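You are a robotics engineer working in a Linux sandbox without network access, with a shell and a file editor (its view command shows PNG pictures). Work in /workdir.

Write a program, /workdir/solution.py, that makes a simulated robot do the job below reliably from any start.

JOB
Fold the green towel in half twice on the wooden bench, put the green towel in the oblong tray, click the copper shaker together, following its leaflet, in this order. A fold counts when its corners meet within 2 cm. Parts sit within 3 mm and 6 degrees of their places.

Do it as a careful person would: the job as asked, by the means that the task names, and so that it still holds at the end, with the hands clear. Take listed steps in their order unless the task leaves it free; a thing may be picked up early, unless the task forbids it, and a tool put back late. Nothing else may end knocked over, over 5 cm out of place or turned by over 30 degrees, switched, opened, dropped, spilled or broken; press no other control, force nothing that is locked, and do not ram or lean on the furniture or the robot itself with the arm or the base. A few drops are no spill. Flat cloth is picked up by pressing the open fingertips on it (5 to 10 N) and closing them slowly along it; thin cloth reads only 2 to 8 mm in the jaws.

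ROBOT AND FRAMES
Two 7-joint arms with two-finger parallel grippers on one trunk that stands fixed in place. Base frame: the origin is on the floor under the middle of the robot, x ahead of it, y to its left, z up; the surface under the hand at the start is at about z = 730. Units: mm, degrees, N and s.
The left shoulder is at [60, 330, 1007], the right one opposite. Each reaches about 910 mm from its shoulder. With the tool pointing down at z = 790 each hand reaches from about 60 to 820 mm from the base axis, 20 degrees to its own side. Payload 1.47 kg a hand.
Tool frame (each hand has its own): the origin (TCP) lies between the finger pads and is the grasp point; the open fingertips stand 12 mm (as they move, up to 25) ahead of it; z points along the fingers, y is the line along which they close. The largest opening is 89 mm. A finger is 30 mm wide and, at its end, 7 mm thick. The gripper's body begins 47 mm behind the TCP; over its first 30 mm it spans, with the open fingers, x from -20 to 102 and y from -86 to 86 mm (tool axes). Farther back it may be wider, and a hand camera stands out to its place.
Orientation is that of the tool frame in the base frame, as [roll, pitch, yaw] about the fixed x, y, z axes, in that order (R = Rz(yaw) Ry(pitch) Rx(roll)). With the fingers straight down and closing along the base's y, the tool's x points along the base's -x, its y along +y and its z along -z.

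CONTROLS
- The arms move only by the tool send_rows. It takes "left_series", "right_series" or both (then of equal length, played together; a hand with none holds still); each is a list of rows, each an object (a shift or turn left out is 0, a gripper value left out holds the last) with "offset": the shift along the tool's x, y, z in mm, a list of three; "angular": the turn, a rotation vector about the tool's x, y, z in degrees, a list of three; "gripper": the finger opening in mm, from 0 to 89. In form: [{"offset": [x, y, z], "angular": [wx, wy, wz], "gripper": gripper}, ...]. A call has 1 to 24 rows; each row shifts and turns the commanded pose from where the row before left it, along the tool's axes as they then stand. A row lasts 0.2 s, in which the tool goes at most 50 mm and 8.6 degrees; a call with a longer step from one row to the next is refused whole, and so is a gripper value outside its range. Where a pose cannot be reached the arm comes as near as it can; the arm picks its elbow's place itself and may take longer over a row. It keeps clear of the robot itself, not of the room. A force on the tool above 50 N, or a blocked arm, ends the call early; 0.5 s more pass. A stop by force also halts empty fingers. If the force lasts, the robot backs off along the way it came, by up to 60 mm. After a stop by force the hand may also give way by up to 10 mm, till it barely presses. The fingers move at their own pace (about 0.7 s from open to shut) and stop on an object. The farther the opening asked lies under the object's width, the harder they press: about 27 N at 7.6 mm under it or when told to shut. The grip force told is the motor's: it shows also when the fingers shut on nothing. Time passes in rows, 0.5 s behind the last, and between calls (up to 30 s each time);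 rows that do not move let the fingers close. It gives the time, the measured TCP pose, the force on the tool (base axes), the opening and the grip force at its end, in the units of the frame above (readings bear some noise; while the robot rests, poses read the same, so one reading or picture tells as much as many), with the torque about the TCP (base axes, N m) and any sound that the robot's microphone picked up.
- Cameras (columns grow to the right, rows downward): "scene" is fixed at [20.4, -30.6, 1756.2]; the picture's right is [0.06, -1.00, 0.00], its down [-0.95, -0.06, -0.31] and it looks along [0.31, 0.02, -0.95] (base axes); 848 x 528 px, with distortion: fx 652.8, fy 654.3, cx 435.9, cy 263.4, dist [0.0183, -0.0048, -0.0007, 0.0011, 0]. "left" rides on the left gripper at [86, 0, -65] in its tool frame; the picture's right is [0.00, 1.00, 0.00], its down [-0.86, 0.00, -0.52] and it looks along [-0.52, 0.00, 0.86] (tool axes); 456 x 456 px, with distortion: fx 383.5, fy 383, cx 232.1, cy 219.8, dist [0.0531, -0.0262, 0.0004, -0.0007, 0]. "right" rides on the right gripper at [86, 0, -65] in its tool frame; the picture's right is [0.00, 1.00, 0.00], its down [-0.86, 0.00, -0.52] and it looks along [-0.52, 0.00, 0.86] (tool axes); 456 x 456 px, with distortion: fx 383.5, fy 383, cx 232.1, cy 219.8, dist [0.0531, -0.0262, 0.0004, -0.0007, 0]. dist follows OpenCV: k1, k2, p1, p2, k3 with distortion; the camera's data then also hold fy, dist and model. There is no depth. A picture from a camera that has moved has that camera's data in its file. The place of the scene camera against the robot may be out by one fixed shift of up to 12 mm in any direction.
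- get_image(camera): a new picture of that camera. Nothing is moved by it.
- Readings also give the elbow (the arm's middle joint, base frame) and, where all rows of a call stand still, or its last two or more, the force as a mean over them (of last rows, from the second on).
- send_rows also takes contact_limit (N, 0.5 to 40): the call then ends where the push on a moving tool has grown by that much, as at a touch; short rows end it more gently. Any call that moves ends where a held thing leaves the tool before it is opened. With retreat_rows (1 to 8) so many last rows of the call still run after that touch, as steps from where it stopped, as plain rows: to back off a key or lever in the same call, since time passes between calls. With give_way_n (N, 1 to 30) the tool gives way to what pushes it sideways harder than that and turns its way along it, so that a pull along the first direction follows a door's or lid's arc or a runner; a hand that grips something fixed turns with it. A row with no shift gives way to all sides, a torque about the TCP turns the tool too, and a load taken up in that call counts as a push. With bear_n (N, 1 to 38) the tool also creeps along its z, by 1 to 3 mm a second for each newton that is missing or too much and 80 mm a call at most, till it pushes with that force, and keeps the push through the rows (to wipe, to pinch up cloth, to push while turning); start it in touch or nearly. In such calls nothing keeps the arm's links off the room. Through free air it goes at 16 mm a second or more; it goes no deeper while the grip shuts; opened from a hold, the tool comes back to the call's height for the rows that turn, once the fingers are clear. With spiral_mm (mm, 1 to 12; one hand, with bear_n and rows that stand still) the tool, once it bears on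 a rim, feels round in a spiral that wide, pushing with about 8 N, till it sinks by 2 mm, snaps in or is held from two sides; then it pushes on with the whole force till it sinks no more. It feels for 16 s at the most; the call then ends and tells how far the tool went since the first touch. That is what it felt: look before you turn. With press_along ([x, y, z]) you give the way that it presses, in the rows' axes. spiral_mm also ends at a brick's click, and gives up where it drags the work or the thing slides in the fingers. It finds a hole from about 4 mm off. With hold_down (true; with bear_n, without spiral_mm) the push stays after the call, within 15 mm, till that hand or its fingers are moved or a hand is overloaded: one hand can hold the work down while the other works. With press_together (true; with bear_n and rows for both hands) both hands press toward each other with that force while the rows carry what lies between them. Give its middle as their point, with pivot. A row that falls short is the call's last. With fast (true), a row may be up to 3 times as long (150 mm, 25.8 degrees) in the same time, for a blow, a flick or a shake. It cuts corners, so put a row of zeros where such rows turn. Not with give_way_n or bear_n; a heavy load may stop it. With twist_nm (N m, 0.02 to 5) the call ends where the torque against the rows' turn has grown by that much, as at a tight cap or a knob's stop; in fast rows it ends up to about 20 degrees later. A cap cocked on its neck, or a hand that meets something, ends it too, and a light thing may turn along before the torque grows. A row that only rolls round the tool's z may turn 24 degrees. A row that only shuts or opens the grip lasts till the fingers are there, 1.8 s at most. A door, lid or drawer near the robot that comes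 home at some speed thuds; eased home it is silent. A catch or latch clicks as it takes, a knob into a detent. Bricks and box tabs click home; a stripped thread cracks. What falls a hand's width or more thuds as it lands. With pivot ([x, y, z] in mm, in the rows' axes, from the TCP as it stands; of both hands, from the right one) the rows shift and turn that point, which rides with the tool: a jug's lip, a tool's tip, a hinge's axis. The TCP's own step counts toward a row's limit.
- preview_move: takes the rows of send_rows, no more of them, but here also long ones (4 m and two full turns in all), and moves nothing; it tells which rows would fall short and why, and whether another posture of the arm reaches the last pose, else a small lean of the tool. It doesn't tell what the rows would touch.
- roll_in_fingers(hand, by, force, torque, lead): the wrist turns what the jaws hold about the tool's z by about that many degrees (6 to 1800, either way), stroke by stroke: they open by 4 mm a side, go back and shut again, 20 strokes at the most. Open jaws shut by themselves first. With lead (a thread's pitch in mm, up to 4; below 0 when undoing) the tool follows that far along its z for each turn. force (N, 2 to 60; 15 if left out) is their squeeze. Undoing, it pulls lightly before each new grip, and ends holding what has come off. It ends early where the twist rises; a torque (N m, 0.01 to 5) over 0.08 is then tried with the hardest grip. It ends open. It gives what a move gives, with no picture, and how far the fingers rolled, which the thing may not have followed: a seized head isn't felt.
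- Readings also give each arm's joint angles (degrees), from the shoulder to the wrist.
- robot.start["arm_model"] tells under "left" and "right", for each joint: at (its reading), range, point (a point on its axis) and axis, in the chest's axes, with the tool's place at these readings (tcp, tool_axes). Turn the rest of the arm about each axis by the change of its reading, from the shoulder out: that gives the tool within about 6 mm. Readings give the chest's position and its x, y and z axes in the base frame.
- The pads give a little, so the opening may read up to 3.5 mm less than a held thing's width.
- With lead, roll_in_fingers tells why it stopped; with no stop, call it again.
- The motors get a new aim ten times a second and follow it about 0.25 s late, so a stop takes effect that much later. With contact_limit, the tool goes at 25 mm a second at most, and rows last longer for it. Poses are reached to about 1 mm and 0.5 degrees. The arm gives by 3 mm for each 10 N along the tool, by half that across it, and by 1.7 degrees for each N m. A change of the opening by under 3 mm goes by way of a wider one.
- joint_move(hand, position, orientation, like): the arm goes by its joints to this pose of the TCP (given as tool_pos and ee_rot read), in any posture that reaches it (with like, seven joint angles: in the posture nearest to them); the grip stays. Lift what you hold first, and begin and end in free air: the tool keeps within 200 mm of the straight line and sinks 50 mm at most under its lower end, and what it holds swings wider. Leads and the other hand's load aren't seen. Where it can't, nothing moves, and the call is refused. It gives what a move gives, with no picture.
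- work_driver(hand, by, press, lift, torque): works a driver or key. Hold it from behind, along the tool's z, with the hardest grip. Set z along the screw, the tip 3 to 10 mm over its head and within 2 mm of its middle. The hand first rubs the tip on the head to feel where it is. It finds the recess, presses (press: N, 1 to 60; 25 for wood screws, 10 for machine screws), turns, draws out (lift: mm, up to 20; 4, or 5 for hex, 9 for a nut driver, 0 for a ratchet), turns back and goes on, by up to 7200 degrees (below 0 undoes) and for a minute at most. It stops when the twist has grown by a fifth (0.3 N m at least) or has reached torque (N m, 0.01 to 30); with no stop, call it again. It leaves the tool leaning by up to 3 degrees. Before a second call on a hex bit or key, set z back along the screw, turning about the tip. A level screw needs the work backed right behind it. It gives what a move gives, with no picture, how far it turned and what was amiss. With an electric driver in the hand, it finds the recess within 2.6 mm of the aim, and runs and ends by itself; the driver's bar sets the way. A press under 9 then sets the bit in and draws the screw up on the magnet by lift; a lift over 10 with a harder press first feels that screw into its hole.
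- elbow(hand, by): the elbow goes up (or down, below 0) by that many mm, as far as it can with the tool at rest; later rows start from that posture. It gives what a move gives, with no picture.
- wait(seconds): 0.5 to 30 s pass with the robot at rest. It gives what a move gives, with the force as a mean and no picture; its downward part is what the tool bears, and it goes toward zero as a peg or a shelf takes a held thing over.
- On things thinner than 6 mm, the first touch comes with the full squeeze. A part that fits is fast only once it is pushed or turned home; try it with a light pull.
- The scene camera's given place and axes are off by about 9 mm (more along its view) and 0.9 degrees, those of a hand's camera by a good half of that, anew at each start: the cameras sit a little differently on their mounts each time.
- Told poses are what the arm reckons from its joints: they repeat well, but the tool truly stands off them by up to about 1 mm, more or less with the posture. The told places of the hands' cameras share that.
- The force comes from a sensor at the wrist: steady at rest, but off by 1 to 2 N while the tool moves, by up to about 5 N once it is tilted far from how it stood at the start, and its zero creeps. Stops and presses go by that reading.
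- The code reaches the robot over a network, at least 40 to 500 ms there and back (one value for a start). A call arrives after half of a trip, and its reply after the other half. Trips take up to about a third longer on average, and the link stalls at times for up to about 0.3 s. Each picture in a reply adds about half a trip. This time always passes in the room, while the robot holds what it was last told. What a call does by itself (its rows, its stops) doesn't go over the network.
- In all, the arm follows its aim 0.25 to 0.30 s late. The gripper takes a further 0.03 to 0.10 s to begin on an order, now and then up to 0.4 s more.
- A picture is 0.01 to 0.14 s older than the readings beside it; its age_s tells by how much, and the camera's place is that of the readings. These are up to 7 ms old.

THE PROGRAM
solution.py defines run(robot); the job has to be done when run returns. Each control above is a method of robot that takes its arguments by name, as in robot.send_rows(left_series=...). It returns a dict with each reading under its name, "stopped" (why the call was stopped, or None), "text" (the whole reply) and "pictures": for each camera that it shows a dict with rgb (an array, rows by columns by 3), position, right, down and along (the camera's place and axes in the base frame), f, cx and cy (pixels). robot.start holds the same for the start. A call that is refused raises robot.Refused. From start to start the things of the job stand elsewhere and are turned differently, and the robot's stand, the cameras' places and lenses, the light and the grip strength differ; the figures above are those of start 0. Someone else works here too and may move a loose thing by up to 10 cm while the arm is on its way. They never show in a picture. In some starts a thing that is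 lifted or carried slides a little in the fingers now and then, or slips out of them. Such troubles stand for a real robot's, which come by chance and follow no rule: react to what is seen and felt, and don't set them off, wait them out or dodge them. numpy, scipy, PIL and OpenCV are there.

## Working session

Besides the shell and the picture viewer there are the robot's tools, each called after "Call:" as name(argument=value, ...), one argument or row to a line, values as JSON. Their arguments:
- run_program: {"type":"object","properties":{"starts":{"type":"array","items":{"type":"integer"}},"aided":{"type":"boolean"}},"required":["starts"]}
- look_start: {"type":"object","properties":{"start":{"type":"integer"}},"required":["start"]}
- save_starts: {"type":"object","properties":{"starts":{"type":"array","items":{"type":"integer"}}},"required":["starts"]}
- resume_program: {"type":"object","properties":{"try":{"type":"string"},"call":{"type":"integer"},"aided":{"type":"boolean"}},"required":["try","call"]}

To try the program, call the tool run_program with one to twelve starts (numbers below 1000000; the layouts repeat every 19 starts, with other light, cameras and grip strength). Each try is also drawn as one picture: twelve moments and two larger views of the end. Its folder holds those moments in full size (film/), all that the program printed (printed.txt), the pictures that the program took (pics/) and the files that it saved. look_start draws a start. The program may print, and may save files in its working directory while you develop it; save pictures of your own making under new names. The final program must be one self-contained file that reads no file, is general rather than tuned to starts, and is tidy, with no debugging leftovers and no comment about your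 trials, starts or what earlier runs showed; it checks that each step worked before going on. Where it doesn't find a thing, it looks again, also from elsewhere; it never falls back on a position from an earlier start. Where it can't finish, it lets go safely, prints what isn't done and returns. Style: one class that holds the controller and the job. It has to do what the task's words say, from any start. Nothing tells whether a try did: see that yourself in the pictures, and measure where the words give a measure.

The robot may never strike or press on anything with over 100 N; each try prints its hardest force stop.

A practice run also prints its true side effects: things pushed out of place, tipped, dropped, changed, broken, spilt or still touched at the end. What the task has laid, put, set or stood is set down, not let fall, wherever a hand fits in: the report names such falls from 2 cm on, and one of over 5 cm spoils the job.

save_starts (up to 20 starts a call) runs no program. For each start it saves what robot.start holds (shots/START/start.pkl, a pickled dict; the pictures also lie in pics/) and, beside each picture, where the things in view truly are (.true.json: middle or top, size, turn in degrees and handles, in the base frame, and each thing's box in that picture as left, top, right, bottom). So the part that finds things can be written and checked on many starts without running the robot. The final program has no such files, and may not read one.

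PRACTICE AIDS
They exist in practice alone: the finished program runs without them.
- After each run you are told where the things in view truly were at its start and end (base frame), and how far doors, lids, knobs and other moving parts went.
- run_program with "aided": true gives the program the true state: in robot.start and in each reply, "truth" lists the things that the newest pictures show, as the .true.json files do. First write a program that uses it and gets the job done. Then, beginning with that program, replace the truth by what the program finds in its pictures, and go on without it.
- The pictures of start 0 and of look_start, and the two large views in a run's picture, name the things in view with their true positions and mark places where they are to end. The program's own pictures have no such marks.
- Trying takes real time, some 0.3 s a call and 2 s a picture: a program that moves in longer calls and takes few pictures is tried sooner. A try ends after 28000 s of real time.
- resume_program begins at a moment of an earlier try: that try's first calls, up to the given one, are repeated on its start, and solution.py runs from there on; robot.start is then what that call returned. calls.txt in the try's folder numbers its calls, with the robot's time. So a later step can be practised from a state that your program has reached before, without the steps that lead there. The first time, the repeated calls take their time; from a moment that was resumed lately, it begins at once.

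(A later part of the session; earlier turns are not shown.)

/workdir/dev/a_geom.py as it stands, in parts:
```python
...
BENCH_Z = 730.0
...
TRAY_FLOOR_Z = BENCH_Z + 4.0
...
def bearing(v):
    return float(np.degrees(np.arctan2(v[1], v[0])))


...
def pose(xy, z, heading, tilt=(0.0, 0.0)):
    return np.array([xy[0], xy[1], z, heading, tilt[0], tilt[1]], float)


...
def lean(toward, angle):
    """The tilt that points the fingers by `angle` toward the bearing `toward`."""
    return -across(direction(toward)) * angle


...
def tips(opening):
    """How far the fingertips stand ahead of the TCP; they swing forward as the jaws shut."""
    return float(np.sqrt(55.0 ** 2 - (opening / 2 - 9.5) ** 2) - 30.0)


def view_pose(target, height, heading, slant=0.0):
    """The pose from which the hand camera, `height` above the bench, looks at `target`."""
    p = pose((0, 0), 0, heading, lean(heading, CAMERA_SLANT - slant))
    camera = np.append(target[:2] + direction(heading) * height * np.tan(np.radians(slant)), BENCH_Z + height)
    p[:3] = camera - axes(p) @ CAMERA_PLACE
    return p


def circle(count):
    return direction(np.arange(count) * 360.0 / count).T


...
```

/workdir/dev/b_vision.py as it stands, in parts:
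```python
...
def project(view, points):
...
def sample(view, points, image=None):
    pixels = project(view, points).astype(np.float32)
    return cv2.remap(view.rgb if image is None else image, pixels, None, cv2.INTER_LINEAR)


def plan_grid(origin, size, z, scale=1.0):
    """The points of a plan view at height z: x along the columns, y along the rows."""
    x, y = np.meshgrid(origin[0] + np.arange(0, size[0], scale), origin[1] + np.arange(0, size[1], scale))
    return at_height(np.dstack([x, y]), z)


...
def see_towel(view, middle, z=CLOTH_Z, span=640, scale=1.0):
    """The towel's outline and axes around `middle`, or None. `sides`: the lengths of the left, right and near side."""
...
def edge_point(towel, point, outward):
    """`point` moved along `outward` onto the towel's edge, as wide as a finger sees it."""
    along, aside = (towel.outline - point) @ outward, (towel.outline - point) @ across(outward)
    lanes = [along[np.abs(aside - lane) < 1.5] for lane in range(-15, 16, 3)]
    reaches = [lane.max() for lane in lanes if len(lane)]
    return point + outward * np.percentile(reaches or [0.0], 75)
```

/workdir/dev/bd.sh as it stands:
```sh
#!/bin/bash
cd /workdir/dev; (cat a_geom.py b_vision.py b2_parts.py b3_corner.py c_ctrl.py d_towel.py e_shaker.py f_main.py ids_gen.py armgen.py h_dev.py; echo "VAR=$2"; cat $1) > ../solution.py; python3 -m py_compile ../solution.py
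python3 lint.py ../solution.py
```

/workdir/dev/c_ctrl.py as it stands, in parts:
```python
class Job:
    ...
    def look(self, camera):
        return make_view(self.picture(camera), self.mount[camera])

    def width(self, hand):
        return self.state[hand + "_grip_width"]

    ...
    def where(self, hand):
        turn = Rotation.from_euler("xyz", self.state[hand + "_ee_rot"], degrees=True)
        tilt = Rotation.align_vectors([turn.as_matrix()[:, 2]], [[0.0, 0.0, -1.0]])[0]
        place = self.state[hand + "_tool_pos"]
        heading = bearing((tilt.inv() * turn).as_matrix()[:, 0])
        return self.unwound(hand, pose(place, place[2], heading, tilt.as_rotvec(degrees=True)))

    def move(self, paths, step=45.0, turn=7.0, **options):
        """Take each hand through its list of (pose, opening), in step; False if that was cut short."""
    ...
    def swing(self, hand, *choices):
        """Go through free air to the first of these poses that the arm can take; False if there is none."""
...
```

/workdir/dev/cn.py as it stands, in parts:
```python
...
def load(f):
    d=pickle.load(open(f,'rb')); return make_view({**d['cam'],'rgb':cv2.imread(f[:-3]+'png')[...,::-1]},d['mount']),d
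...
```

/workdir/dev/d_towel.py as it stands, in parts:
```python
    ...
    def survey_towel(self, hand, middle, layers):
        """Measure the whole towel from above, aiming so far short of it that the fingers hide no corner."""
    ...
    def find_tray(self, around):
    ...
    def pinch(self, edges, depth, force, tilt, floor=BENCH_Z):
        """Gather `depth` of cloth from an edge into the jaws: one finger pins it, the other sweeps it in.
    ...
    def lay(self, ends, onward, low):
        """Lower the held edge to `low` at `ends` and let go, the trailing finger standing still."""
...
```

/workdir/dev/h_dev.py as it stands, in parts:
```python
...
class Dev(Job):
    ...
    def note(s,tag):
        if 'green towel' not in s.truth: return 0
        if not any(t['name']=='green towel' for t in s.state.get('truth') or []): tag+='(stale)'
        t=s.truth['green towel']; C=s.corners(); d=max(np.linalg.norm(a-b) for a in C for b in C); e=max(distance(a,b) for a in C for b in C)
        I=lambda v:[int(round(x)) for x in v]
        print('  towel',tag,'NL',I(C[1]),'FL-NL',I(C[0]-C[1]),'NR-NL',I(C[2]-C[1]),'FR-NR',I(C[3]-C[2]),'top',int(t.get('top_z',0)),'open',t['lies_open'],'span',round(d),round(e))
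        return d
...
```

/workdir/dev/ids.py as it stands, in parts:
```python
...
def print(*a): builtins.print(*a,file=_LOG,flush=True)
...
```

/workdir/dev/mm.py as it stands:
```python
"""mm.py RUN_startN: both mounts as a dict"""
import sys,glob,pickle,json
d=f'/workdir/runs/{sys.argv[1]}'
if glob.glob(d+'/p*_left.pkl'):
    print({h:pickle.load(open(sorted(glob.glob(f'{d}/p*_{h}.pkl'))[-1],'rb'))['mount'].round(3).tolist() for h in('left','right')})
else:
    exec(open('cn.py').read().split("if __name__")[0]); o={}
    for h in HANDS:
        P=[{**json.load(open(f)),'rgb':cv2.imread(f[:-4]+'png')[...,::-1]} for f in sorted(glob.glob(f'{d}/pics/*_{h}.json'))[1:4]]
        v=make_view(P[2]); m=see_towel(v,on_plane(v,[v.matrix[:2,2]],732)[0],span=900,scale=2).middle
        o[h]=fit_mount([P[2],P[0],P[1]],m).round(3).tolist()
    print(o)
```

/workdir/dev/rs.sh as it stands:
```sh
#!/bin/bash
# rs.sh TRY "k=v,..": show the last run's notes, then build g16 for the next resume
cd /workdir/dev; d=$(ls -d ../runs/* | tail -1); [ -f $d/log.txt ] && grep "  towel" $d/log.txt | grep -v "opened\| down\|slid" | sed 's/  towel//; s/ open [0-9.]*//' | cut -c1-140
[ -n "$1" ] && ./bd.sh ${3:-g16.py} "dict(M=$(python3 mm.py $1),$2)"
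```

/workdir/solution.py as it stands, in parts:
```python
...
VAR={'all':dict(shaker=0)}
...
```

View /workdir/my/a.png

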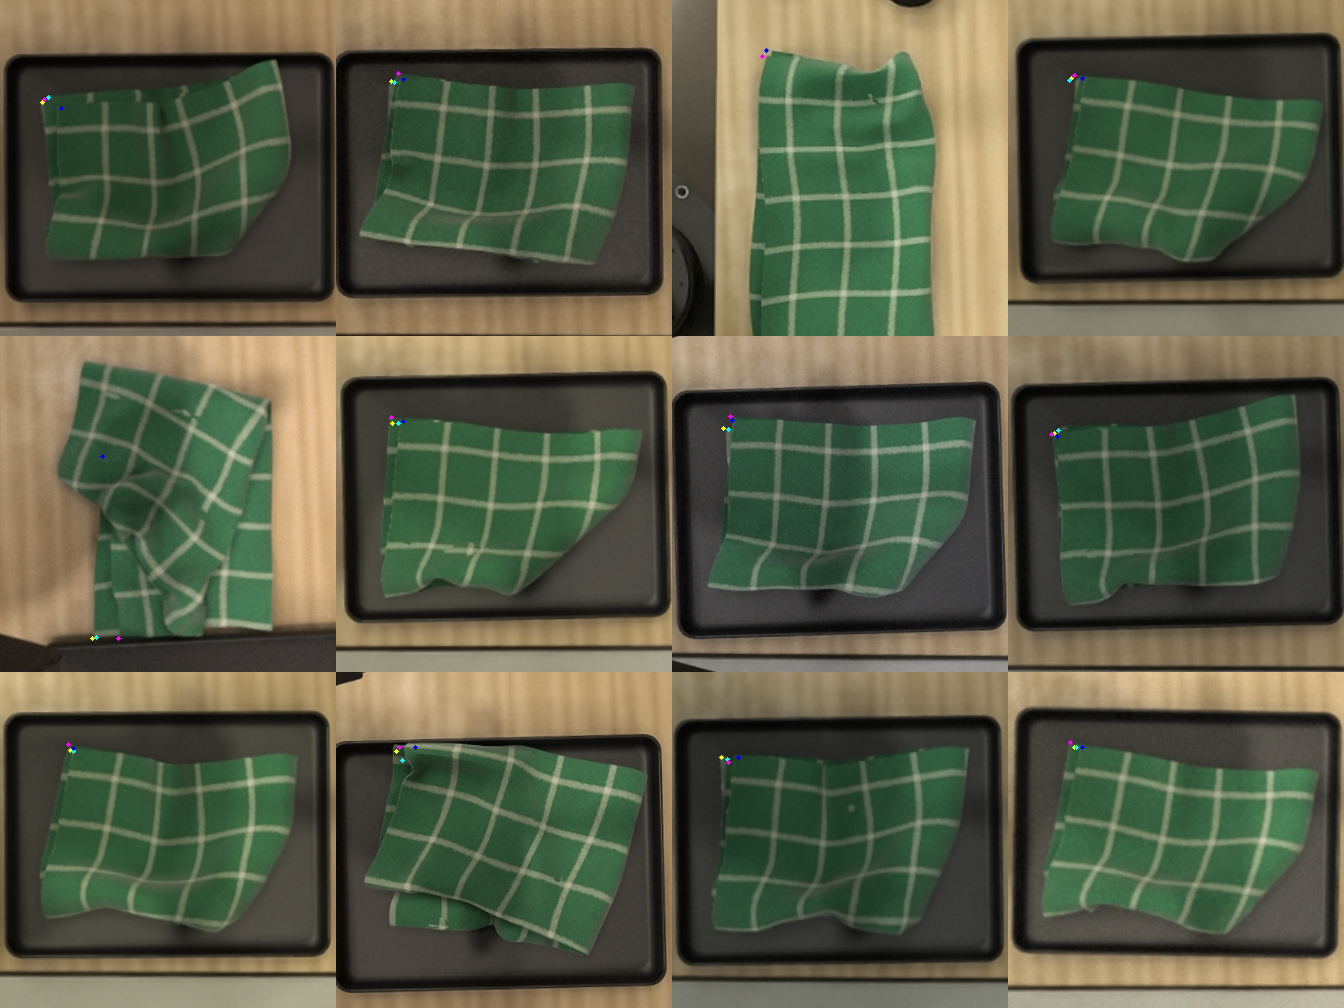

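```bash
cd /workdir/dev; for s in 40 42; do grep -E "  towel|dbg rest|dbg room|PIC.*(second|sight)" ../runs/069_start$s/log.txt | sed -n '/FOLD1/,$p' | grep -v "opened\| down" | sed 's/  towel//; s/ open [0-9.]*//; s/span.*//' | cut -c1-130; echo; done; grep -E "dbg (match|short)" ../runs/069_start{47,44,38}/log.txt | cut -d/ -f3-
```

```text
 FOLD1 NL [342, 246, 731] FL-NL [-3, 1, 6] NR-NL [-9, -421, 0] FR-NR [-5, 6, 6] top 746 
   dbg room [0. 0.] 49.0 49.0
 pinched w[3.5] NL [342, 241, 731] FL-NL [-3, 1, 6] NR-NL [5, -416, 0] FR-NR [6, 8, 27] top 758 
#63 PIC p018_scene sight_corner<second_fold
#65 PIC p019_scene second_fold<do
   dbg rest 8.25 [ 13. -16.] 3.5
 lifted NL [342, 241, 731] FL-NL [-3, 2, 6] NR-NL [1, -340, 56] FR-NR [3, -1, 8] top 811 
 pinched w[3.5] NL [343, 239, 731] FL-NL [-4, 1, 6] NR-NL [14, -408, 16] FR-NR [-3, 3, 8] top 761 
#76 PIC p021_scene sight_corner<second_fold
#78 PIC p022_scene second_fold<do
   dbg rest 9.22 [  4. -16.] 3.5
 lifted NL [343, 239, 731] FL-NL [-4, 1, 6] NR-NL [9, -339, 73] FR-NR [-3, 1, 9] top 822 
 pinched w[3.9] NL [342, 239, 731] FL-NL [-3, 1, 6] NR-NL [15, -401, 12] FR-NR [-2, 2, 4] top 761 
#89 PIC p024_scene sight_corner<second_fold
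#91 PIC p025_scene second_fold<do
   dbg rest 9.22 [-2. -7.] 3.9
 lifted NL [342, 239, 731] FL-NL [-3, 1, 6] NR-NL [1, -329, 72] FR-NR [3, -2, 3] top 822 
 pinched w[4.3] NL [342, 238, 731] FL-NL [-4, 2, 6] NR-NL [19, -402, 4] FR-NR [-4, 1, 6] top 761 
#102 PIC p027_scene sight_corner<second_fold
#104 PIC p028_scene second_fold<do
   dbg rest 9.22 [  4. -12.] 4.3
 lifted NL [342, 238, 731] FL-NL [-4, 2, 6] NR-NL [9, -332, 63] FR-NR [-1, -1, 4] top 823 

 FOLD1 NL [294, 244, 731] FL-NL [-3, 1, 4] NR-NL [0, -421, 0] FR-NR [-3, 7, 6] top 746 
   dbg room [40.  0.] 39.05 28.65
 slid ((40.0, 0.0), (40.0, 0.0)) NL [332, 244, 731] FL-NL [-2, 1, 5] NR-NL [1, -420, 0] FR-NR [-4, 6, 6] top 745 
 pinched w[10.9] NL [332, 241, 731] FL-NL [-2, 1, 5] NR-NL [15, -415, 5] FR-NR [6, 8, 25] top 761 
#72 PIC p018_scene sight_corner<second_fold
#74 PIC p019_scene second_fold<do
   dbg rest 72.56 [0. 0.] 10.9
 lifted NL [332, 241, 731] FL-NL [-2, 1, 5] NR-NL [12, -323, 31] FR-NR [14, -22, 55] top 817 
 FOLD2 NL [338, 262, 731] FL-NL [-3, 1, 3] NR-NL [5, -151, 4] FR-NR [14, 152, -1] top 763 

069_start47/log.txt:   dbg match 0.89[-2, 54] 0.69[3, 14] 0.34[37, -14]
069_start47/log.txt:   dbg short [ -5.15 -56.96]
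069_start47/log.txt:   dbg match 0.95[9, 28] 0.80[15, -9] 0.57[2, 59]
069_start47/log.txt:   dbg short [ -8.89 -36.49]
069_start47/log.txt:   dbg match 0.92[20, 10] 0.76[2, 48] 0.43[12, -18]
069_start47/log.txt:   dbg short [-19.26 -17.08]
069_start44/log.txt:   dbg match 0.94[0, 11] 0.85[1, 51] 0.72[36, 15]
069_start44/log.txt:   dbg short [ -0.15 -16.72]
069_start44/log.txt:   dbg match 0.96[4, 4] 0.94[2, 45] 0.68[37, 52]
069_start44/log.txt:   dbg short [ -2.74 -10.16]
069_start38/log.txt:   dbg match 0.90[16, 5] 0.87[18, 46] 0.34[40, 16]
069_start38/log.txt:   dbg short [-16.29 -10.5 ]
```

```bash
cd /workdir/dev && cat cn.py | head -12; sed -n '/^def see_towel/,/^def corner/p' b_vision.py; python3 - <<'E'
exec(open('cn.py').read().split("if __name__")[0])
out=[]
for r,n in (('069_start40',18),('069_start40',19),('069_start42',18),('069_start42',19)):
    f=glob.glob(f'/workdir/runs/{r}/p{n:03d}_*.pkl')[0]; v,d=load(f)
    c=np.array([340,-175.]); o=c-150; k=1.2
    im=sample(v,plan_grid(o,(300,300),732,1/k)).copy()
    t=see_towel(v,c,span=200)
    if t is not None:
        for p in t.outline: cv2.circle(im,tuple(int(x) for x in (p-o)*k),0,(255,0,0),-1)
    out.append(im)
cv2.imwrite('/workdir/my/a.png',np.hstack(out)[...,::-1])
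E
```

```text
"""cn.py RUN_startN...: plan views of the corner stack in the last survey picture"""
import sys,glob,pickle,cv2,numpy as np
exec(''.join(open(f).read() for f in('a_geom.py','b_vision.py','b2_parts.py')))
def DBG(*a): pass
def load(f):
    d=pickle.load(open(f,'rb')); return make_view({**d['cam'],'rgb':cv2.imread(f[:-3]+'png')[...,::-1]},d['mount']),d
if __name__=='__main__':
  out=[]
  for r in sys.argv[1:]:
    f=[f for f in sorted(glob.glob(f'/workdir/runs/{r}/p*_left.pkl')) if 'survey' in pickle.load(open(f,'rb'))['tag']][-1]
    v,d=load(f); C=np.array(d['truth']['green towel']['own_corners'],float); o=C[1,:2]-[25,25]
    im=sample(v,plan_grid(o,(110,110),740,1/3)).copy()
def see_towel(view, middle, z=CLOTH_Z, span=640, scale=1.0):
    """The towel's outline and axes around `middle`, or None. `sides`: the lengths of the left, right and near side."""
    origin = np.asarray(middle[:2], float) - span / 2
    mask = towel_mask(sample(view, plan_grid(origin, (span, span), z, scale)), scale)
    if mask.mean() < 1 / 150:
        return None
    outline = cv2.findContours(mask, cv2.RETR_EXTERNAL, cv2.CHAIN_APPROX_NONE)[0][0][:, 0] * scale + origin
    centre, _, turn = cv2.minAreaRect(outline.astype(np.float32))
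    towel = SimpleNamespace(
        view=view, outline=outline, middle=np.array(centre), ahead=direction(wrap(turn, 90)),
        whole=bool(in_view(view, project(view, at_height(outline, z))).all()))
    towel.left = across(towel.ahead)
    towel.left = unit(sum(side * corner(towel, end, side) for end in (1, -1) for side in (1, -1)))
    towel.ahead = -across(towel.left)
    towel.sides = np.array([distance(corner(towel, 1, side), corner(towel, -1, side)) for side in (1, -1)]
                           + [distance(corner(towel, -1, 1), corner(towel, -1, -1))])
    return towel


def corner(towel, end, side):
```

View /workdir/my/a.png

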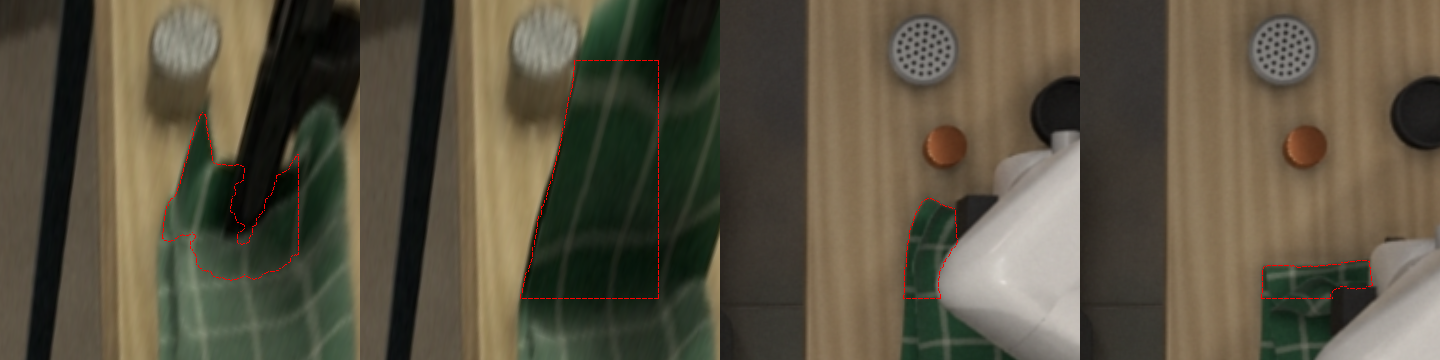

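```bash
cd /workdir/dev && python3 - <<'E'
import glob,json,numpy as np,re
seen={}
for f in sorted(glob.glob('/workdir/runs/*/pics/*scene*.json'))+sorted(glob.glob('/workdir/shots/*/pics/*scene*.json')):
    if 'true' in f: continue
    m=re.search(r'start(\d+)|shots/(\d+)',f); k=int(m[1] or m[2])
    if k in seen: continue
    d=json.load(open(f)); seen[k]=d
print(len(seen),list(seen[40].keys()))
for k in sorted(seen):
    d=seen[k]; p=np.round(d['position']).astype(int)
    if p[2]<1650 or abs(p[1])>150 or abs(p[0])>150: print(k,p,np.round(d['along'],2),round(d['f']))
P=np.array([d['position'] for d in seen.values()]); print(np.percentile(P,[0,10,50,90,100],axis=0).round())
E
ls ../shots | tr '\n' ' '
```

```text
61 ['position', 'right', 'down', 'along', 'f', 'cx', 'cy', 'fy', 'dist', 'model', 'age_s']
1 [ 388 -815 1230] [ 0.13  0.85 -0.51] 687
2 [ 202   36 1802] [ 0.22 -0.01 -0.98] 624
3 [ 316   80 1794] [ 0.15 -0.22 -0.96] 512
4 [ 181  -12 1811] [ 0.27 -0.02 -0.96] 718
5 [ 185  -74 1766] [ 0.26  0.07 -0.96] 718
7 [ 242   24 1796] [ 0.16  0.01 -0.99] 595
8 [ 220 -137 1774] [ 0.29  0.05 -0.96] 669
9 [ 319  -14 1789] [ 0.21  0.03 -0.98] 484
11 [ 159  191 1809] [ 0.25 -0.25 -0.94] 669
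12 [ 325  -68 1789] [ 0.17  0.03 -0.98] 594
13 [ 307  111 1786] [ 0.15 -0.2  -0.97] 463
14 [ 205 -766 1178] [ 0.25  0.84 -0.48] 694
15 [ 236  124 1805] [ 0.3  -0.18 -0.94] 587
17 [ 162   56 1791] [ 0.41 -0.1  -0.91] 718
18 [ 142  238 2116] [ 0.24 -0.19 -0.95] 687
19 [ 187 -140 1779] [ 0.18  0.03 -0.98] 539
20 [ 253 -188 1760] [ 0.2   0.1  -0.98] 643
21 [ 245    5 1809] [ 0.22 -0.05 -0.97] 644
22 [ 349   -8 1810] [ 0.15 -0.17 -0.97] 519
23 [ 155  156 1791] [ 0.29 -0.23 -0.93] 702
24 [ 218   80 1778] [ 0.26 -0.14 -0.96] 606
26 [ 124  267 2124] [ 0.23 -0.17 -0.96] 718
27 [ 269  -76 1793] [ 0.32 -0.09 -0.94] 718
28 [ 286  289 1762] [ 0.12 -0.26 -0.96] 465
30 [ 188   -5 1817] [ 0.15  0.04 -0.99] 540
31 [ 220   62 1756] [ 0.33 -0.19 -0.93] 610
32 [ 352  156 1789] [ 0.09 -0.23 -0.97] 430
34 [ 217   71 1804] [ 0.28 -0.04 -0.96] 654
35 [ 261   83 1812] [ 0.13  0.01 -0.99] 592
36 [ 294   32 1833] [ 0.19 -0.18 -0.96] 525
37 [ 323   56 1812] [ 0.23 -0.05 -0.97] 718
39 [ 374 -703 1436] [ 0.15  0.67 -0.73] 650
40 [ 108  888 1070] [ 0.35 -0.89 -0.29] 675
41 [ 326  190 1772] [ 0.13 -0.3  -0.95] 477
45 [ 256  138 1803] [ 0.19 -0.01 -0.98] 667
46 [ 187  246 2094] [ 0.22 -0.28 -0.93] 645
47 [ 262  256 1765] [ 0.15 -0.25 -0.96] 479
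52 [ 164 -111 1760] [ 0.21  0.08 -0.98] 641
114 [ 171  -47 1790] [ 0.2   0.04 -0.98] 718
115 [ 296  -40 1796] [ 0.23 -0.01 -0.97] 718
117 [ 260 -164 1786] [ 0.3   0.07 -0.95] 718
118 [ 144 -835 1153] [ 0.37  0.85 -0.38] 718
119 [ 203  -22 1775] [ 0.23  0.01 -0.97] 650
120 [ 144 -200 1784] [ 0.23  0.1  -0.97] 423
121 [ 219  332 1770] [ 0.13 -0.26 -0.96] 461
122 [ 220 -246 1758] [ 0.3   0.11 -0.95] 717
124 [  45  201 2102] [ 0.31 -0.2  -0.93] 718
[[  19. -835. 1070.]
 [  77. -188. 1735.]
 [ 202.   -8. 1789.]
 [ 323.  238. 1817.]
 [ 388.  888. 2124.]]
0 1 10 11 12 13 14 15 16 17 18 19 2 20 21 22 23 24 25 26 27 28 29 3 30 31 32 33 34 35 36 37 4 5 52 6 7 8 9 
```

View /workdir/runs/069_start40/p019_scene.png

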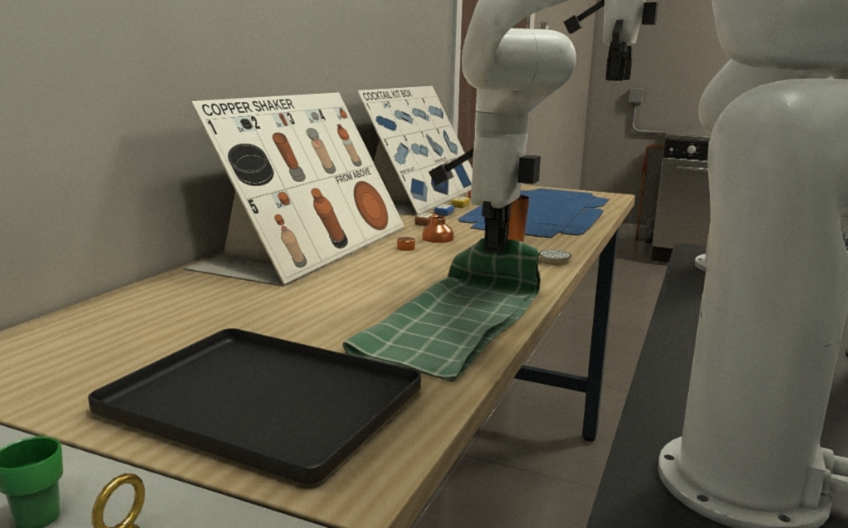

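```bash
cd /workdir/dev; for d in ../runs/0{31,32,35,52,57,69}_*; do grep -A1 "dbg rest" $d/log.txt | tr '\n' ' ' | sed -E 's/towel lifted NL [^]]*\] FL-NL [^]]*\]//g; s/top [0-9]* open [0-9.]* span [0-9]* [0-9]*//g; s/dbg rest//g; s/  */ /g; s/NR-NL//g; s/FR-NR//g; s/, /,/g' | awk -v d=$(basename $d | sed s/_start/_/) '{print d,$0}' | cut -c1-150; done | awk '$2<40 || $1 ~ /^035/'; grep -l "dbg rest" ../runs/*/log.txt | wc -l; grep "PIC.*second_fold<do" ../runs/035_start*/log.txt | cut -d/ -f3- | head -8
```

```text
035_0  62.94 [15. 7.] 6.4 #55 PIC p018_left second_fold<do 37.34  [9,-337,60]  [-6,-3,15] 
035_12  52.09 [ 7. 38.] 6.0 #79 PIC p021_right second_fold<do 83.45  [13,-342,62]  [-1,1,6] 
035_13  999 [0. 0.] 6.5 #64 PIC p019_left second_fold<do 94.05  [8,-346,55]  [0,7,28] 
035_16  65.55 [ 0. -11.] 3.5 #75 PIC p020_left second_fold<do 45.49  [52,-362,57]  [-21,5,25] 
035_3  57.0 [22. 2.] 6.4 #68 PIC p020_right second_fold<do 47.41  [8,-335,62]  [-6,0,12] 
035_5  68.73 [ 6. 19.] 4.4 #64 PIC p019_left second_fold<do 51.61  [17,-342,69]  [-4,-1,10] 
035_7  73.6 [0. 0.] 4.8 #64 PIC p019_left second_fold<do 39.81  [-3,-336,61]  [-7,0,14] 
069_40  8.25 [ 13. -16.] 3.5  [1,-340,56]  [3,-1,8] -- 9.22 [ 4. -16.] 3.5  [9,-339,73]  [-3,1,9] -- 9.22 [-2. -7.] 3.9  [1,-329,72]  [3,-2,3] -- 9.22
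71
035_start0/log.txt:#54 PIC p017_scene second_fold<do
035_start0/log.txt:#55 PIC p018_left second_fold<do
035_start12/log.txt:#78 PIC p020_scene second_fold<do
035_start12/log.txt:#79 PIC p021_right second_fold<do
035_start13/log.txt:#63 PIC p018_scene second_fold<do
035_start13/log.txt:#64 PIC p019_left second_fold<do
035_start16/log.txt:#74 PIC p019_scene second_fold<do
035_start16/log.txt:#75 PIC p020_left second_fold<do
```

```bash
cd /workdir/dev && python3 - <<'E'
exec(open('cn.py').read().split("if __name__")[0])
out=[]
for r,n in (('0',18),('12',21),('16',20),('7',19)):
    f=glob.glob(f'/workdir/runs/035_start{r}/p{n:03d}_*.pkl')[0]; v,d=load(f)
    im=cv2.imread(f[:-3]+'png'); C=np.array(d['truth']['green towel']['own_corners'],float)
    tip=C[1]+[0,-421,0]
    p=project(v,tip[None])[0]; cv2.circle(im,(int(p[0]),int(p[1])),4,(0,0,255),-1)
    for c,col in ((C[2],(255,0,0)),(C[3],(255,0,255))):
        p=project(v,c[None])[0]; cv2.circle(im,(int(p[0]),int(p[1])),3,col,-1)
    out.append(cv2.resize(im,(340,340)))
cv2.imwrite('/workdir/my/a.png',np.hstack(out))
E
```

```text
(no output)
```

View /workdir/my/a.png

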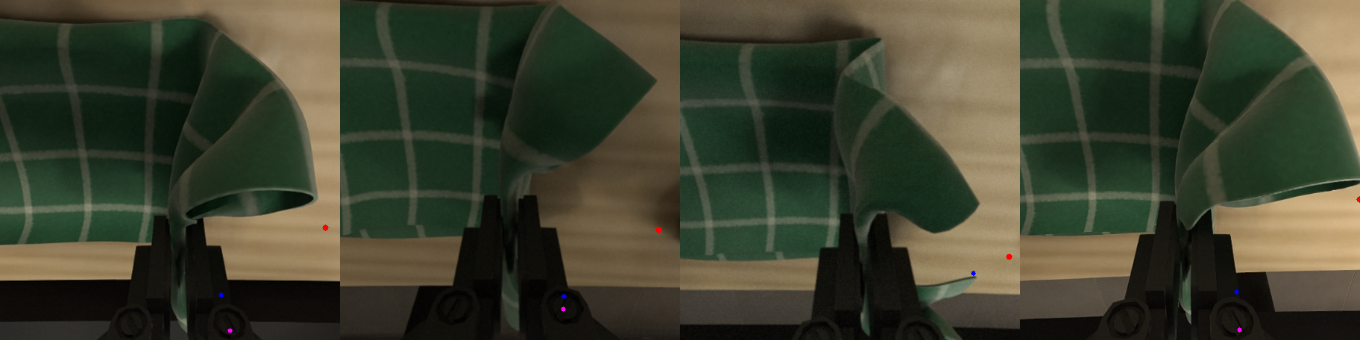

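```bash
cd /workdir/dev && for s in 41 43 44 49 47 38; do echo -n "$s: "; grep -B3 "towel lifted w" ../runs/069_start$s/log.txt | grep -o "^#[0-9]*" | tr '\n' ' '; grep -B2 "towel slid" ../runs/069_start$s/log.txt | grep -o "^#[0-9]* \[rise<slide" | tr '\n' ' '; echo; done
cat > g17.py <<'E'
def run(robot):
    s=Dev(robot); V=s.V=VAR; s.mount.update({h:np.array(m) for h,m in V['M'].items()}); s.look('left')
    t=s.survey_towel('left',np.array(s.truth['green towel']['centre'][:2]),4); s.note('before')
    tray=s.find_tray(t.middle+[0,290]); D,lane,h=V['D'],V['lane'],V.get('h',54); extra=16
    if V.get('pics'): s.swing('right',view_pose(tray.middle+[60,-150],230,-60,58))
    point=edge_point(t,t.middle+lane*t.ahead,t.left); width=(point-edge_point(t,point,-t.left))@t.left
    s.swing('left',pose(point-40*t.left,BENCH_Z+170,bearing(t.ahead)))
    s.pinch({'left':(point,t.left,bearing(t.ahead))},D,10.0,2.0)
    b=bearing(tray.ahead); yaws=V['yaws']; tl=lean(b,V.get('roll',0))
    lifted=pose(s.where('left'),BENCH_Z+h+tips(0),b+yaws[0],tl); s.move({'left':[(lifted,0.0)]},step=10); s.note(f"lifted w{s.width('left')}")
    end=tray.middle+lane*tray.ahead+(width/2-D+extra)*tray.left
    s.look('left')
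    for k in range(1,5):
        s.move({'left':[(pose(lifted[:2]+(end-30*tray.left-lifted[:2])*k/4,lifted[2],b+yaws[k],tl),0.0)]},step=10); s.look('left')
    s.note(f"dragged w{s.width('left')}")
    s.lay({'left':end},tray.left,TRAY_FLOOR_Z+9); s.note('TRAY'); s.survey_towel('left',tray.middle,4)
E
cat > dr.py <<'E'
"""dr.py RUN..: the last six left pictures of each run in a row"""
import sys,glob,cv2,numpy as np
rows=[np.hstack([cv2.resize(cv2.imread(f),(220,220),interpolation=cv2.INTER_AREA) for f in sorted(glob.glob(f'/workdir/runs/{r}_*/p0*_left.png'))[-6:]]) for r in sys.argv[1:]]
cv2.imwrite('/workdir/my/a.png',np.vstack(rows))
E
./rs.sh 069_start43 "D=66,lane=-30,yaws=[20]*5" g17.py | tail -1
```

```text
41: #101 #102 #32 [rise<slide #94 [rise<slide 
43: #97 #98 #33 [rise<slide #90 [rise<slide 
44: #98 #99 #33 [rise<slide #91 [rise<slide #114 [rise<slide 
49: #87 #88 #80 [rise<slide 
47: #98 #99 #53 [rise<slide #91 [rise<slide #114 [rise<slide #122 [rise<slide 
38: #90 #91 #83 [rise<slide 
 TRAY NL [385, 346, 735] FL-NL [-2, 0, 2] NR-NL [5, 0, 6] FR-NR [-10, -4, -2] top 773 span 11 11
```

Call:
resume_program(
  try="069_start43",
  call=90,
  aided=true,
)

```text
start 43: the program ran to its end; ended at 245 s after 26 calls; force stops 0; side effects: none; picture: runs/070_start43/film.png
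truly, at the start (base frame, mm): green towel middle [517.0, 37.0, 731.0], its own corners [[670.0, 255.0, 731.0], [370.0, 252.0, 731.0], [370.0, -171.0, 731.0], [670.0, -168.0, 732.0]], 100% lying open; wooden bench top [599.0, -251.0, 730.0], turned 90.0 degrees; tray top [504.0, 363.0, 734.0], turned -89.0 degrees; shaker boot middle [503.0, -258.0, 739.0], turned 57.0 degrees; shaker tin middle [540.0, -371.0, 774.0], turned 102.0 degrees; strainer middle [405.0, -259.0, 737.0], turned -152.0 degrees; shaker dome middle [603.0, -280.0, 751.0], turned 75.0 degrees; shaker cap middle [369.0, -358.0, 739.0], turned -136.0 degrees; blue box inner wall middle [478.0, -451.0, 731.0], turned to 0.0 degrees (shut 90.0, open 0.0); blue box wall top middle [478.0, -478.0, 731.0], turned to -0.0 degrees (shut 90.0, open 0.0); blue box front wall middle [478.0, -505.0, 731.0], turned to -0.0 degrees (shut 90.0, open 0.0); blue box right front ear middle [363.0, -504.0, 731.0], turned to -0.0 degrees (shut 90.0, open 0.0); blue box left front ear middle [594.0, -504.0, 731.0], turned to -0.0 degrees (shut 90.0, open 0.0); brandy middle [662.0, -429.0, 739.0], turned -90.0 degrees; shaker leaflet middle [783.0, -135.0, 863.0], turned -86.0 degrees; blue box middle [478.0, -616.0, 731.0], turned -180.0 degrees
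truly, at the end (base frame, mm): green towel middle [503.0, 379.0, 744.0], its own corners [[411.0, 309.0, 737.0], [414.0, 312.0, 735.0], [419.0, 306.0, 742.0], [411.0, 305.0, 738.0]], 22% lying open; wooden bench top [599.0, -251.0, 730.0], turned 90.0 degrees; tray top [505.0, 370.0, 734.0], turned -91.0 degrees; shaker boot middle [503.0, -258.0, 739.0], turned 57.0 degrees; shaker tin middle [540.0, -371.0, 774.0], turned 102.0 degrees; strainer middle [405.0, -259.0, 737.0], turned -152.0 degrees; shaker dome middle [603.0, -280.0, 751.0], turned 75.0 degrees; shaker cap middle [369.0, -358.0, 739.0], turned -136.0 degrees; oblong tray middle [505.0, 370.0, 740.0], turned -91.0 degrees; ring handle middle [455.0, 580.0, 760.0], turned 90.0 degrees; green shot cup middle [540.0, 580.0, 758.0], turned 90.0 degrees; blue box right front ear middle [363.0, -504.0, 731.0], turned to -0.0 degrees (shut 90.0, open 0.0); yellow shot cup middle [620.0, 580.0, 758.0], turned 90.0 degrees; blue box right side middle [363.0, -616.0, 731.0], turned to 0.0 degrees (shut 90.0, open 0.0); blue box wall top middle [478.0, -478.0, 731.0], turned to -0.0 degrees (shut 90.0, open 0.0); blue box inner wall middle [478.0, -451.0, 731.0], turned to 0.0 degrees (shut 90.0, open 0.0)
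truly, parts that move: blue box inner wall turns from 90 (shut) to 0 (open) degrees: 0 at the start, 0 to 0 on the way, 0 at the end; blue box wall top turns from 90 (shut) to 0 (open) degrees: -0 at the start, -0 to -0 on the way, -0 at the end; blue box front wall turns from 90 (shut) to 0 (open) degrees: -0 at the start, -0 to -0 on the way, -0 at the end; blue box right front ear turns from 90 (shut) to 0 (open) degrees: -0 at the start, -0 to -0 on the way, -0 at the end; blue box left front ear turns from 90 (shut) to 0 (open) degrees: -0 at the start, -0 to -0 on the way, -0 at the end; blue box right side turns from 90 (shut) to 0 (open) degrees: 0 at the start, 0 to 0 on the way, 0 at the end; blue box right back ear turns from 90 (shut) to 0 (open) degrees: 0 at the start, 0 to 0 on the way, 0 at the end
```

```bash
cd /workdir/dev && ./rs.sh 069_start43 "D=66,lane=-30,yaws=[0,0,0,20,35]" g17.py | tail -1
```

```text
 TRAY NL [414, 312, 735] FL-NL [-3, -3, 2] NR-NL [5, -6, 7] FR-NR [-8, -1, -4] top 770 span 10 9
```

Call:
resume_program(
  try="069_start43",
  call=90,
  aided=true,
)

```text
start 43: the program ran to its end; ended at 246 s after 26 calls; force stops 0; side effects: none; picture: runs/071_start43/film.png
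truly, at the start (base frame, mm): green towel middle [517.0, 37.0, 731.0], its own corners [[670.0, 255.0, 731.0], [370.0, 252.0, 731.0], [370.0, -171.0, 731.0], [670.0, -168.0, 732.0]], 100% lying open; wooden bench top [599.0, -251.0, 730.0], turned 90.0 degrees; tray top [504.0, 363.0, 734.0], turned -89.0 degrees; shaker boot middle [503.0, -258.0, 739.0], turned 57.0 degrees; shaker tin middle [540.0, -371.0, 774.0], turned 102.0 degrees; strainer middle [405.0, -259.0, 737.0], turned -152.0 degrees; shaker dome middle [603.0, -280.0, 751.0], turned 75.0 degrees; shaker cap middle [369.0, -358.0, 739.0], turned -136.0 degrees; blue box inner wall middle [478.0, -451.0, 731.0], turned to 0.0 degrees (shut 90.0, open 0.0); blue box wall top middle [478.0, -478.0, 731.0], turned to -0.0 degrees (shut 90.0, open 0.0); blue box front wall middle [478.0, -505.0, 731.0], turned to -0.0 degrees (shut 90.0, open 0.0); blue box right front ear middle [363.0, -504.0, 731.0], turned to -0.0 degrees (shut 90.0, open 0.0); blue box left front ear middle [594.0, -504.0, 731.0], turned to -0.0 degrees (shut 90.0, open 0.0); brandy middle [662.0, -429.0, 739.0], turned -90.0 degrees; shaker leaflet middle [783.0, -135.0, 863.0], turned -86.0 degrees; blue box middle [478.0, -616.0, 731.0], turned -180.0 degrees
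truly, at the end (base frame, mm): green towel middle [507.0, 384.0, 745.0], its own corners [[426.0, 302.0, 736.0], [431.0, 301.0, 735.0], [437.0, 305.0, 741.0], [426.0, 299.0, 738.0]], 20% lying open; wooden bench top [599.0, -251.0, 730.0], turned 90.0 degrees; tray top [505.0, 370.0, 734.0], turned -91.0 degrees; shaker boot middle [503.0, -258.0, 739.0], turned 57.0 degrees; shaker tin middle [540.0, -371.0, 774.0], turned 102.0 degrees; strainer middle [405.0, -259.0, 737.0], turned -152.0 degrees; shaker dome middle [603.0, -280.0, 751.0], turned 75.0 degrees; shaker cap middle [369.0, -358.0, 739.0], turned -136.0 degrees; oblong tray middle [505.0, 370.0, 740.0], turned -91.0 degrees; ring handle middle [455.0, 580.0, 760.0], turned 90.0 degrees; green shot cup middle [540.0, 580.0, 758.0], turned 90.0 degrees; blue box right front ear middle [363.0, -504.0, 731.0], turned to -0.0 degrees (shut 90.0, open 0.0); yellow shot cup middle [620.0, 580.0, 758.0], turned 90.0 degrees; blue box right side middle [363.0, -616.0, 731.0], turned to 0.0 degrees (shut 90.0, open 0.0); blue box wall top middle [478.0, -478.0, 731.0], turned to -0.0 degrees (shut 90.0, open 0.0); blue box inner wall middle [478.0, -451.0, 731.0], turned to 0.0 degrees (shut 90.0, open 0.0)
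truly, parts that move: blue box inner wall turns from 90 (shut) to 0 (open) degrees: 0 at the start, 0 to 0 on the way, 0 at the end; blue box wall top turns from 90 (shut) to 0 (open) degrees: -0 at the start, -0 to -0 on the way, -0 at the end; blue box front wall turns from 90 (shut) to 0 (open) degrees: -0 at the start, -0 to -0 on the way, -0 at the end; blue box right front ear turns from 90 (shut) to 0 (open) degrees: -0 at the start, -0 to -0 on the way, -0 at the end; blue box left front ear turns from 90 (shut) to 0 (open) degrees: -0 at the start, -0 to -0 on the way, -0 at the end; blue box right side turns from 90 (shut) to 0 (open) degrees: 0 at the start, 0 to 0 on the way, 0 at the end
```

```bash
cd /workdir/dev && ./rs.sh | tail -1; python3 dr.py 070 071
```

```text
 TRAY NL [431, 301, 735] FL-NL [-5, 1, 1] NR-NL [6, 4, 6] FR-NR [-11, -6, -3] top 772 span 13 13
```

View /workdir/my/a.png

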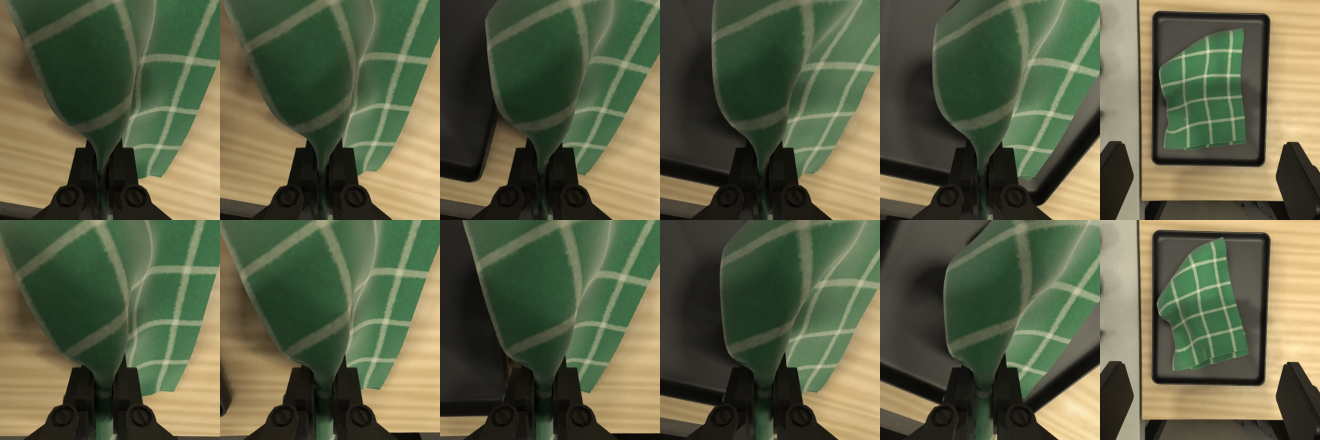

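```bash
cd /workdir/dev; ./rs.sh 069_start43 "D=66,lane=-30,yaws=[20]*5,h=78" g17.py | tail -0
```

```text
(no output)
```

Call:
resume_program(
  try="069_start43",
  call=90,
  aided=true,
)

```text
start 43: the program ran to its end; ended at 248 s after 26 calls; force stops 0; side effects: none; picture: runs/072_start43/film.png
truly, at the start (base frame, mm): green towel middle [517.0, 37.0, 731.0], its own corners [[670.0, 255.0, 731.0], [370.0, 252.0, 731.0], [370.0, -171.0, 731.0], [670.0, -168.0, 732.0]], 100% lying open; wooden bench top [599.0, -251.0, 730.0], turned 90.0 degrees; tray top [504.0, 363.0, 734.0], turned -89.0 degrees; shaker boot middle [503.0, -258.0, 739.0], turned 57.0 degrees; shaker tin middle [540.0, -371.0, 774.0], turned 102.0 degrees; strainer middle [405.0, -259.0, 737.0], turned -152.0 degrees; shaker dome middle [603.0, -280.0, 751.0], turned 75.0 degrees; shaker cap middle [369.0, -358.0, 739.0], turned -136.0 degrees; blue box inner wall middle [478.0, -451.0, 731.0], turned to 0.0 degrees (shut 90.0, open 0.0); blue box wall top middle [478.0, -478.0, 731.0], turned to -0.0 degrees (shut 90.0, open 0.0); blue box front wall middle [478.0, -505.0, 731.0], turned to -0.0 degrees (shut 90.0, open 0.0); blue box right front ear middle [363.0, -504.0, 731.0], turned to -0.0 degrees (shut 90.0, open 0.0); blue box left front ear middle [594.0, -504.0, 731.0], turned to -0.0 degrees (shut 90.0, open 0.0); brandy middle [662.0, -429.0, 739.0], turned -90.0 degrees; shaker leaflet middle [783.0, -135.0, 863.0], turned -86.0 degrees; blue box middle [478.0, -616.0, 731.0], turned -180.0 degrees
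truly, at the end (base frame, mm): green towel middle [499.0, 387.0, 744.0], its own corners [[392.0, 338.0, 737.0], [397.0, 345.0, 735.0], [410.0, 314.0, 740.0], [398.0, 321.0, 736.0]], 22% lying open; wooden bench top [599.0, -251.0, 730.0], turned 90.0 degrees; tray top [505.0, 370.0, 734.0], turned -91.0 degrees; shaker boot middle [503.0, -258.0, 739.0], turned 57.0 degrees; shaker tin middle [540.0, -371.0, 774.0], turned 102.0 degrees; strainer middle [405.0, -259.0, 737.0], turned -152.0 degrees; shaker dome middle [603.0, -280.0, 751.0], turned 75.0 degrees; shaker cap middle [369.0, -358.0, 739.0], turned -136.0 degrees; oblong tray middle [505.0, 370.0, 740.0], turned -91.0 degrees; ring handle middle [455.0, 580.0, 760.0], turned 90.0 degrees; green shot cup middle [540.0, 580.0, 758.0], turned 90.0 degrees; blue box right front ear middle [363.0, -504.0, 731.0], turned to -0.0 degrees (shut 90.0, open 0.0); yellow shot cup middle [620.0, 580.0, 758.0], turned 90.0 degrees; blue box right side middle [363.0, -616.0, 731.0], turned to 0.0 degrees (shut 90.0, open 0.0); blue box wall top middle [478.0, -478.0, 731.0], turned to -0.0 degrees (shut 90.0, open 0.0); blue box inner wall middle [478.0, -451.0, 731.0], turned to 0.0 degrees (shut 90.0, open 0.0)
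truly, parts that move: blue box inner wall turns from 90 (shut) to 0 (open) degrees: 0 at the start, 0 to 0 on the way, 0 at the end; blue box wall top turns from 90 (shut) to 0 (open) degrees: -0 at the start, -0 to -0 on the way, -0 at the end; blue box front wall turns from 90 (shut) to 0 (open) degrees: -0 at the start, -0 to -0 on the way, -0 at the end; blue box right front ear turns from 90 (shut) to 0 (open) degrees: -0 at the start, -0 to -0 on the way, -0 at the end; blue box left front ear turns from 90 (shut) to 0 (open) degrees: -0 at the start, -0 to -0 on the way, -0 at the end; blue box right side turns from 90 (shut) to 0 (open) degrees: 0 at the start, 0 to 0 on the way, 0 at the end
```

```bash
cd /workdir/dev && ./rs.sh 069_start43 "D=66,lane=-30,yaws=[20]*5,h=62,roll=20" g17.py | tail -1
```

```text
 TRAY NL [397, 345, 735] FL-NL [-5, -7, 2] NR-NL [13, -31, 5] FR-NR [-12, 7, -4] top 777 span 34 34
```

Call:
resume_program(
  try="069_start43",
  call=90,
  aided=true,
)

```text
start 43: the program ran to its end; ended at 248 s after 26 calls; force stops 0; side effects: none; picture: runs/073_start43/film.png
truly, at the start (base frame, mm): green towel middle [517.0, 37.0, 731.0], its own corners [[670.0, 255.0, 731.0], [370.0, 252.0, 731.0], [370.0, -171.0, 731.0], [670.0, -168.0, 732.0]], 100% lying open; wooden bench top [599.0, -251.0, 730.0], turned 90.0 degrees; tray top [504.0, 363.0, 734.0], turned -89.0 degrees; shaker boot middle [503.0, -258.0, 739.0], turned 57.0 degrees; shaker tin middle [540.0, -371.0, 774.0], turned 102.0 degrees; strainer middle [405.0, -259.0, 737.0], turned -152.0 degrees; shaker dome middle [603.0, -280.0, 751.0], turned 75.0 degrees; shaker cap middle [369.0, -358.0, 739.0], turned -136.0 degrees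; blue box inner wall middle [478.0, -451.0, 731.0], turned to 0.0 degrees (shut 90.0, open 0.0); blue box wall top middle [478.0, -478.0, 731.0], turned to -0.0 degrees (shut 90.0, open 0.0); blue box front wall middle [478.0, -505.0, 731.0], turned to -0.0 degrees (shut 90.0, open 0.0); blue box right front ear middle [363.0, -504.0, 731.0], turned to -0.0 degrees (shut 90.0, open 0.0); blue box left front ear middle [594.0, -504.0, 731.0], turned to -0.0 degrees (shut 90.0, open 0.0); brandy middle [662.0, -429.0, 739.0], turned -90.0 degrees; shaker leaflet middle [783.0, -135.0, 863.0], turned -86.0 degrees; blue box middle [478.0, -616.0, 731.0], turned -180.0 degrees
truly, at the end (base frame, mm): green towel middle [501.0, 378.0, 745.0], its own corners [[432.0, 299.0, 737.0], [445.0, 297.0, 735.0], [437.0, 300.0, 742.0], [432.0, 296.0, 738.0]], 19% lying open; wooden bench top [599.0, -251.0, 730.0], turned 90.0 degrees; tray top [505.0, 370.0, 734.0], turned -91.0 degrees; shaker boot middle [503.0, -258.0, 739.0], turned 57.0 degrees; shaker tin middle [540.0, -371.0, 774.0], turned 102.0 degrees; strainer middle [405.0, -259.0, 737.0], turned -152.0 degrees; shaker dome middle [603.0, -280.0, 751.0], turned 75.0 degrees; shaker cap middle [369.0, -358.0, 739.0], turned -136.0 degrees; oblong tray middle [505.0, 370.0, 740.0], turned -91.0 degrees; ring handle middle [455.0, 580.0, 760.0], turned 90.0 degrees; green shot cup middle [540.0, 580.0, 758.0], turned 90.0 degrees; blue box right front ear middle [363.0, -504.0, 731.0], turned to -0.0 degrees (shut 90.0, open 0.0); yellow shot cup middle [620.0, 580.0, 758.0], turned 90.0 degrees; blue box right side middle [363.0, -616.0, 731.0], turned to 0.0 degrees (shut 90.0, open 0.0); blue box wall top middle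 [478.0, -478.0, 731.0], turned to -0.0 degrees (shut 90.0, open 0.0); blue box inner wall middle [478.0, -451.0, 731.0], turned to 0.0 degrees (shut 90.0, open 0.0)
truly, parts that move: blue box inner wall turns from 90 (shut) to 0 (open) degrees: 0 at the start, 0 to 0 on the way, 0 at the end; blue box wall top turns from 90 (shut) to 0 (open) degrees: -0 at the start, -0 to -0 on the way, -0 at the end; blue box front wall turns from 90 (shut) to 0 (open) degrees: -0 at the start, -0 to -0 on the way, -0 at the end; blue box right front ear turns from 90 (shut) to 0 (open) degrees: -0 at the start, -0 to -0 on the way, -0 at the end; blue box left front ear turns from 90 (shut) to 0 (open) degrees: -0 at the start, -0 to -0 on the way, -0 at the end; blue box right side turns from 90 (shut) to 0 (open) degrees: 0 at the start, 0 to 0 on the way, 0 at the end
```

```bash
cd /workdir/dev && ./rs.sh | tail -1; python3 dr.py 072 073
```

```text
 TRAY NL [445, 297, 735] FL-NL [-13, 2, 2] NR-NL [-8, 3, 7] FR-NR [-5, -4, -4] top 772 span 13 13
```

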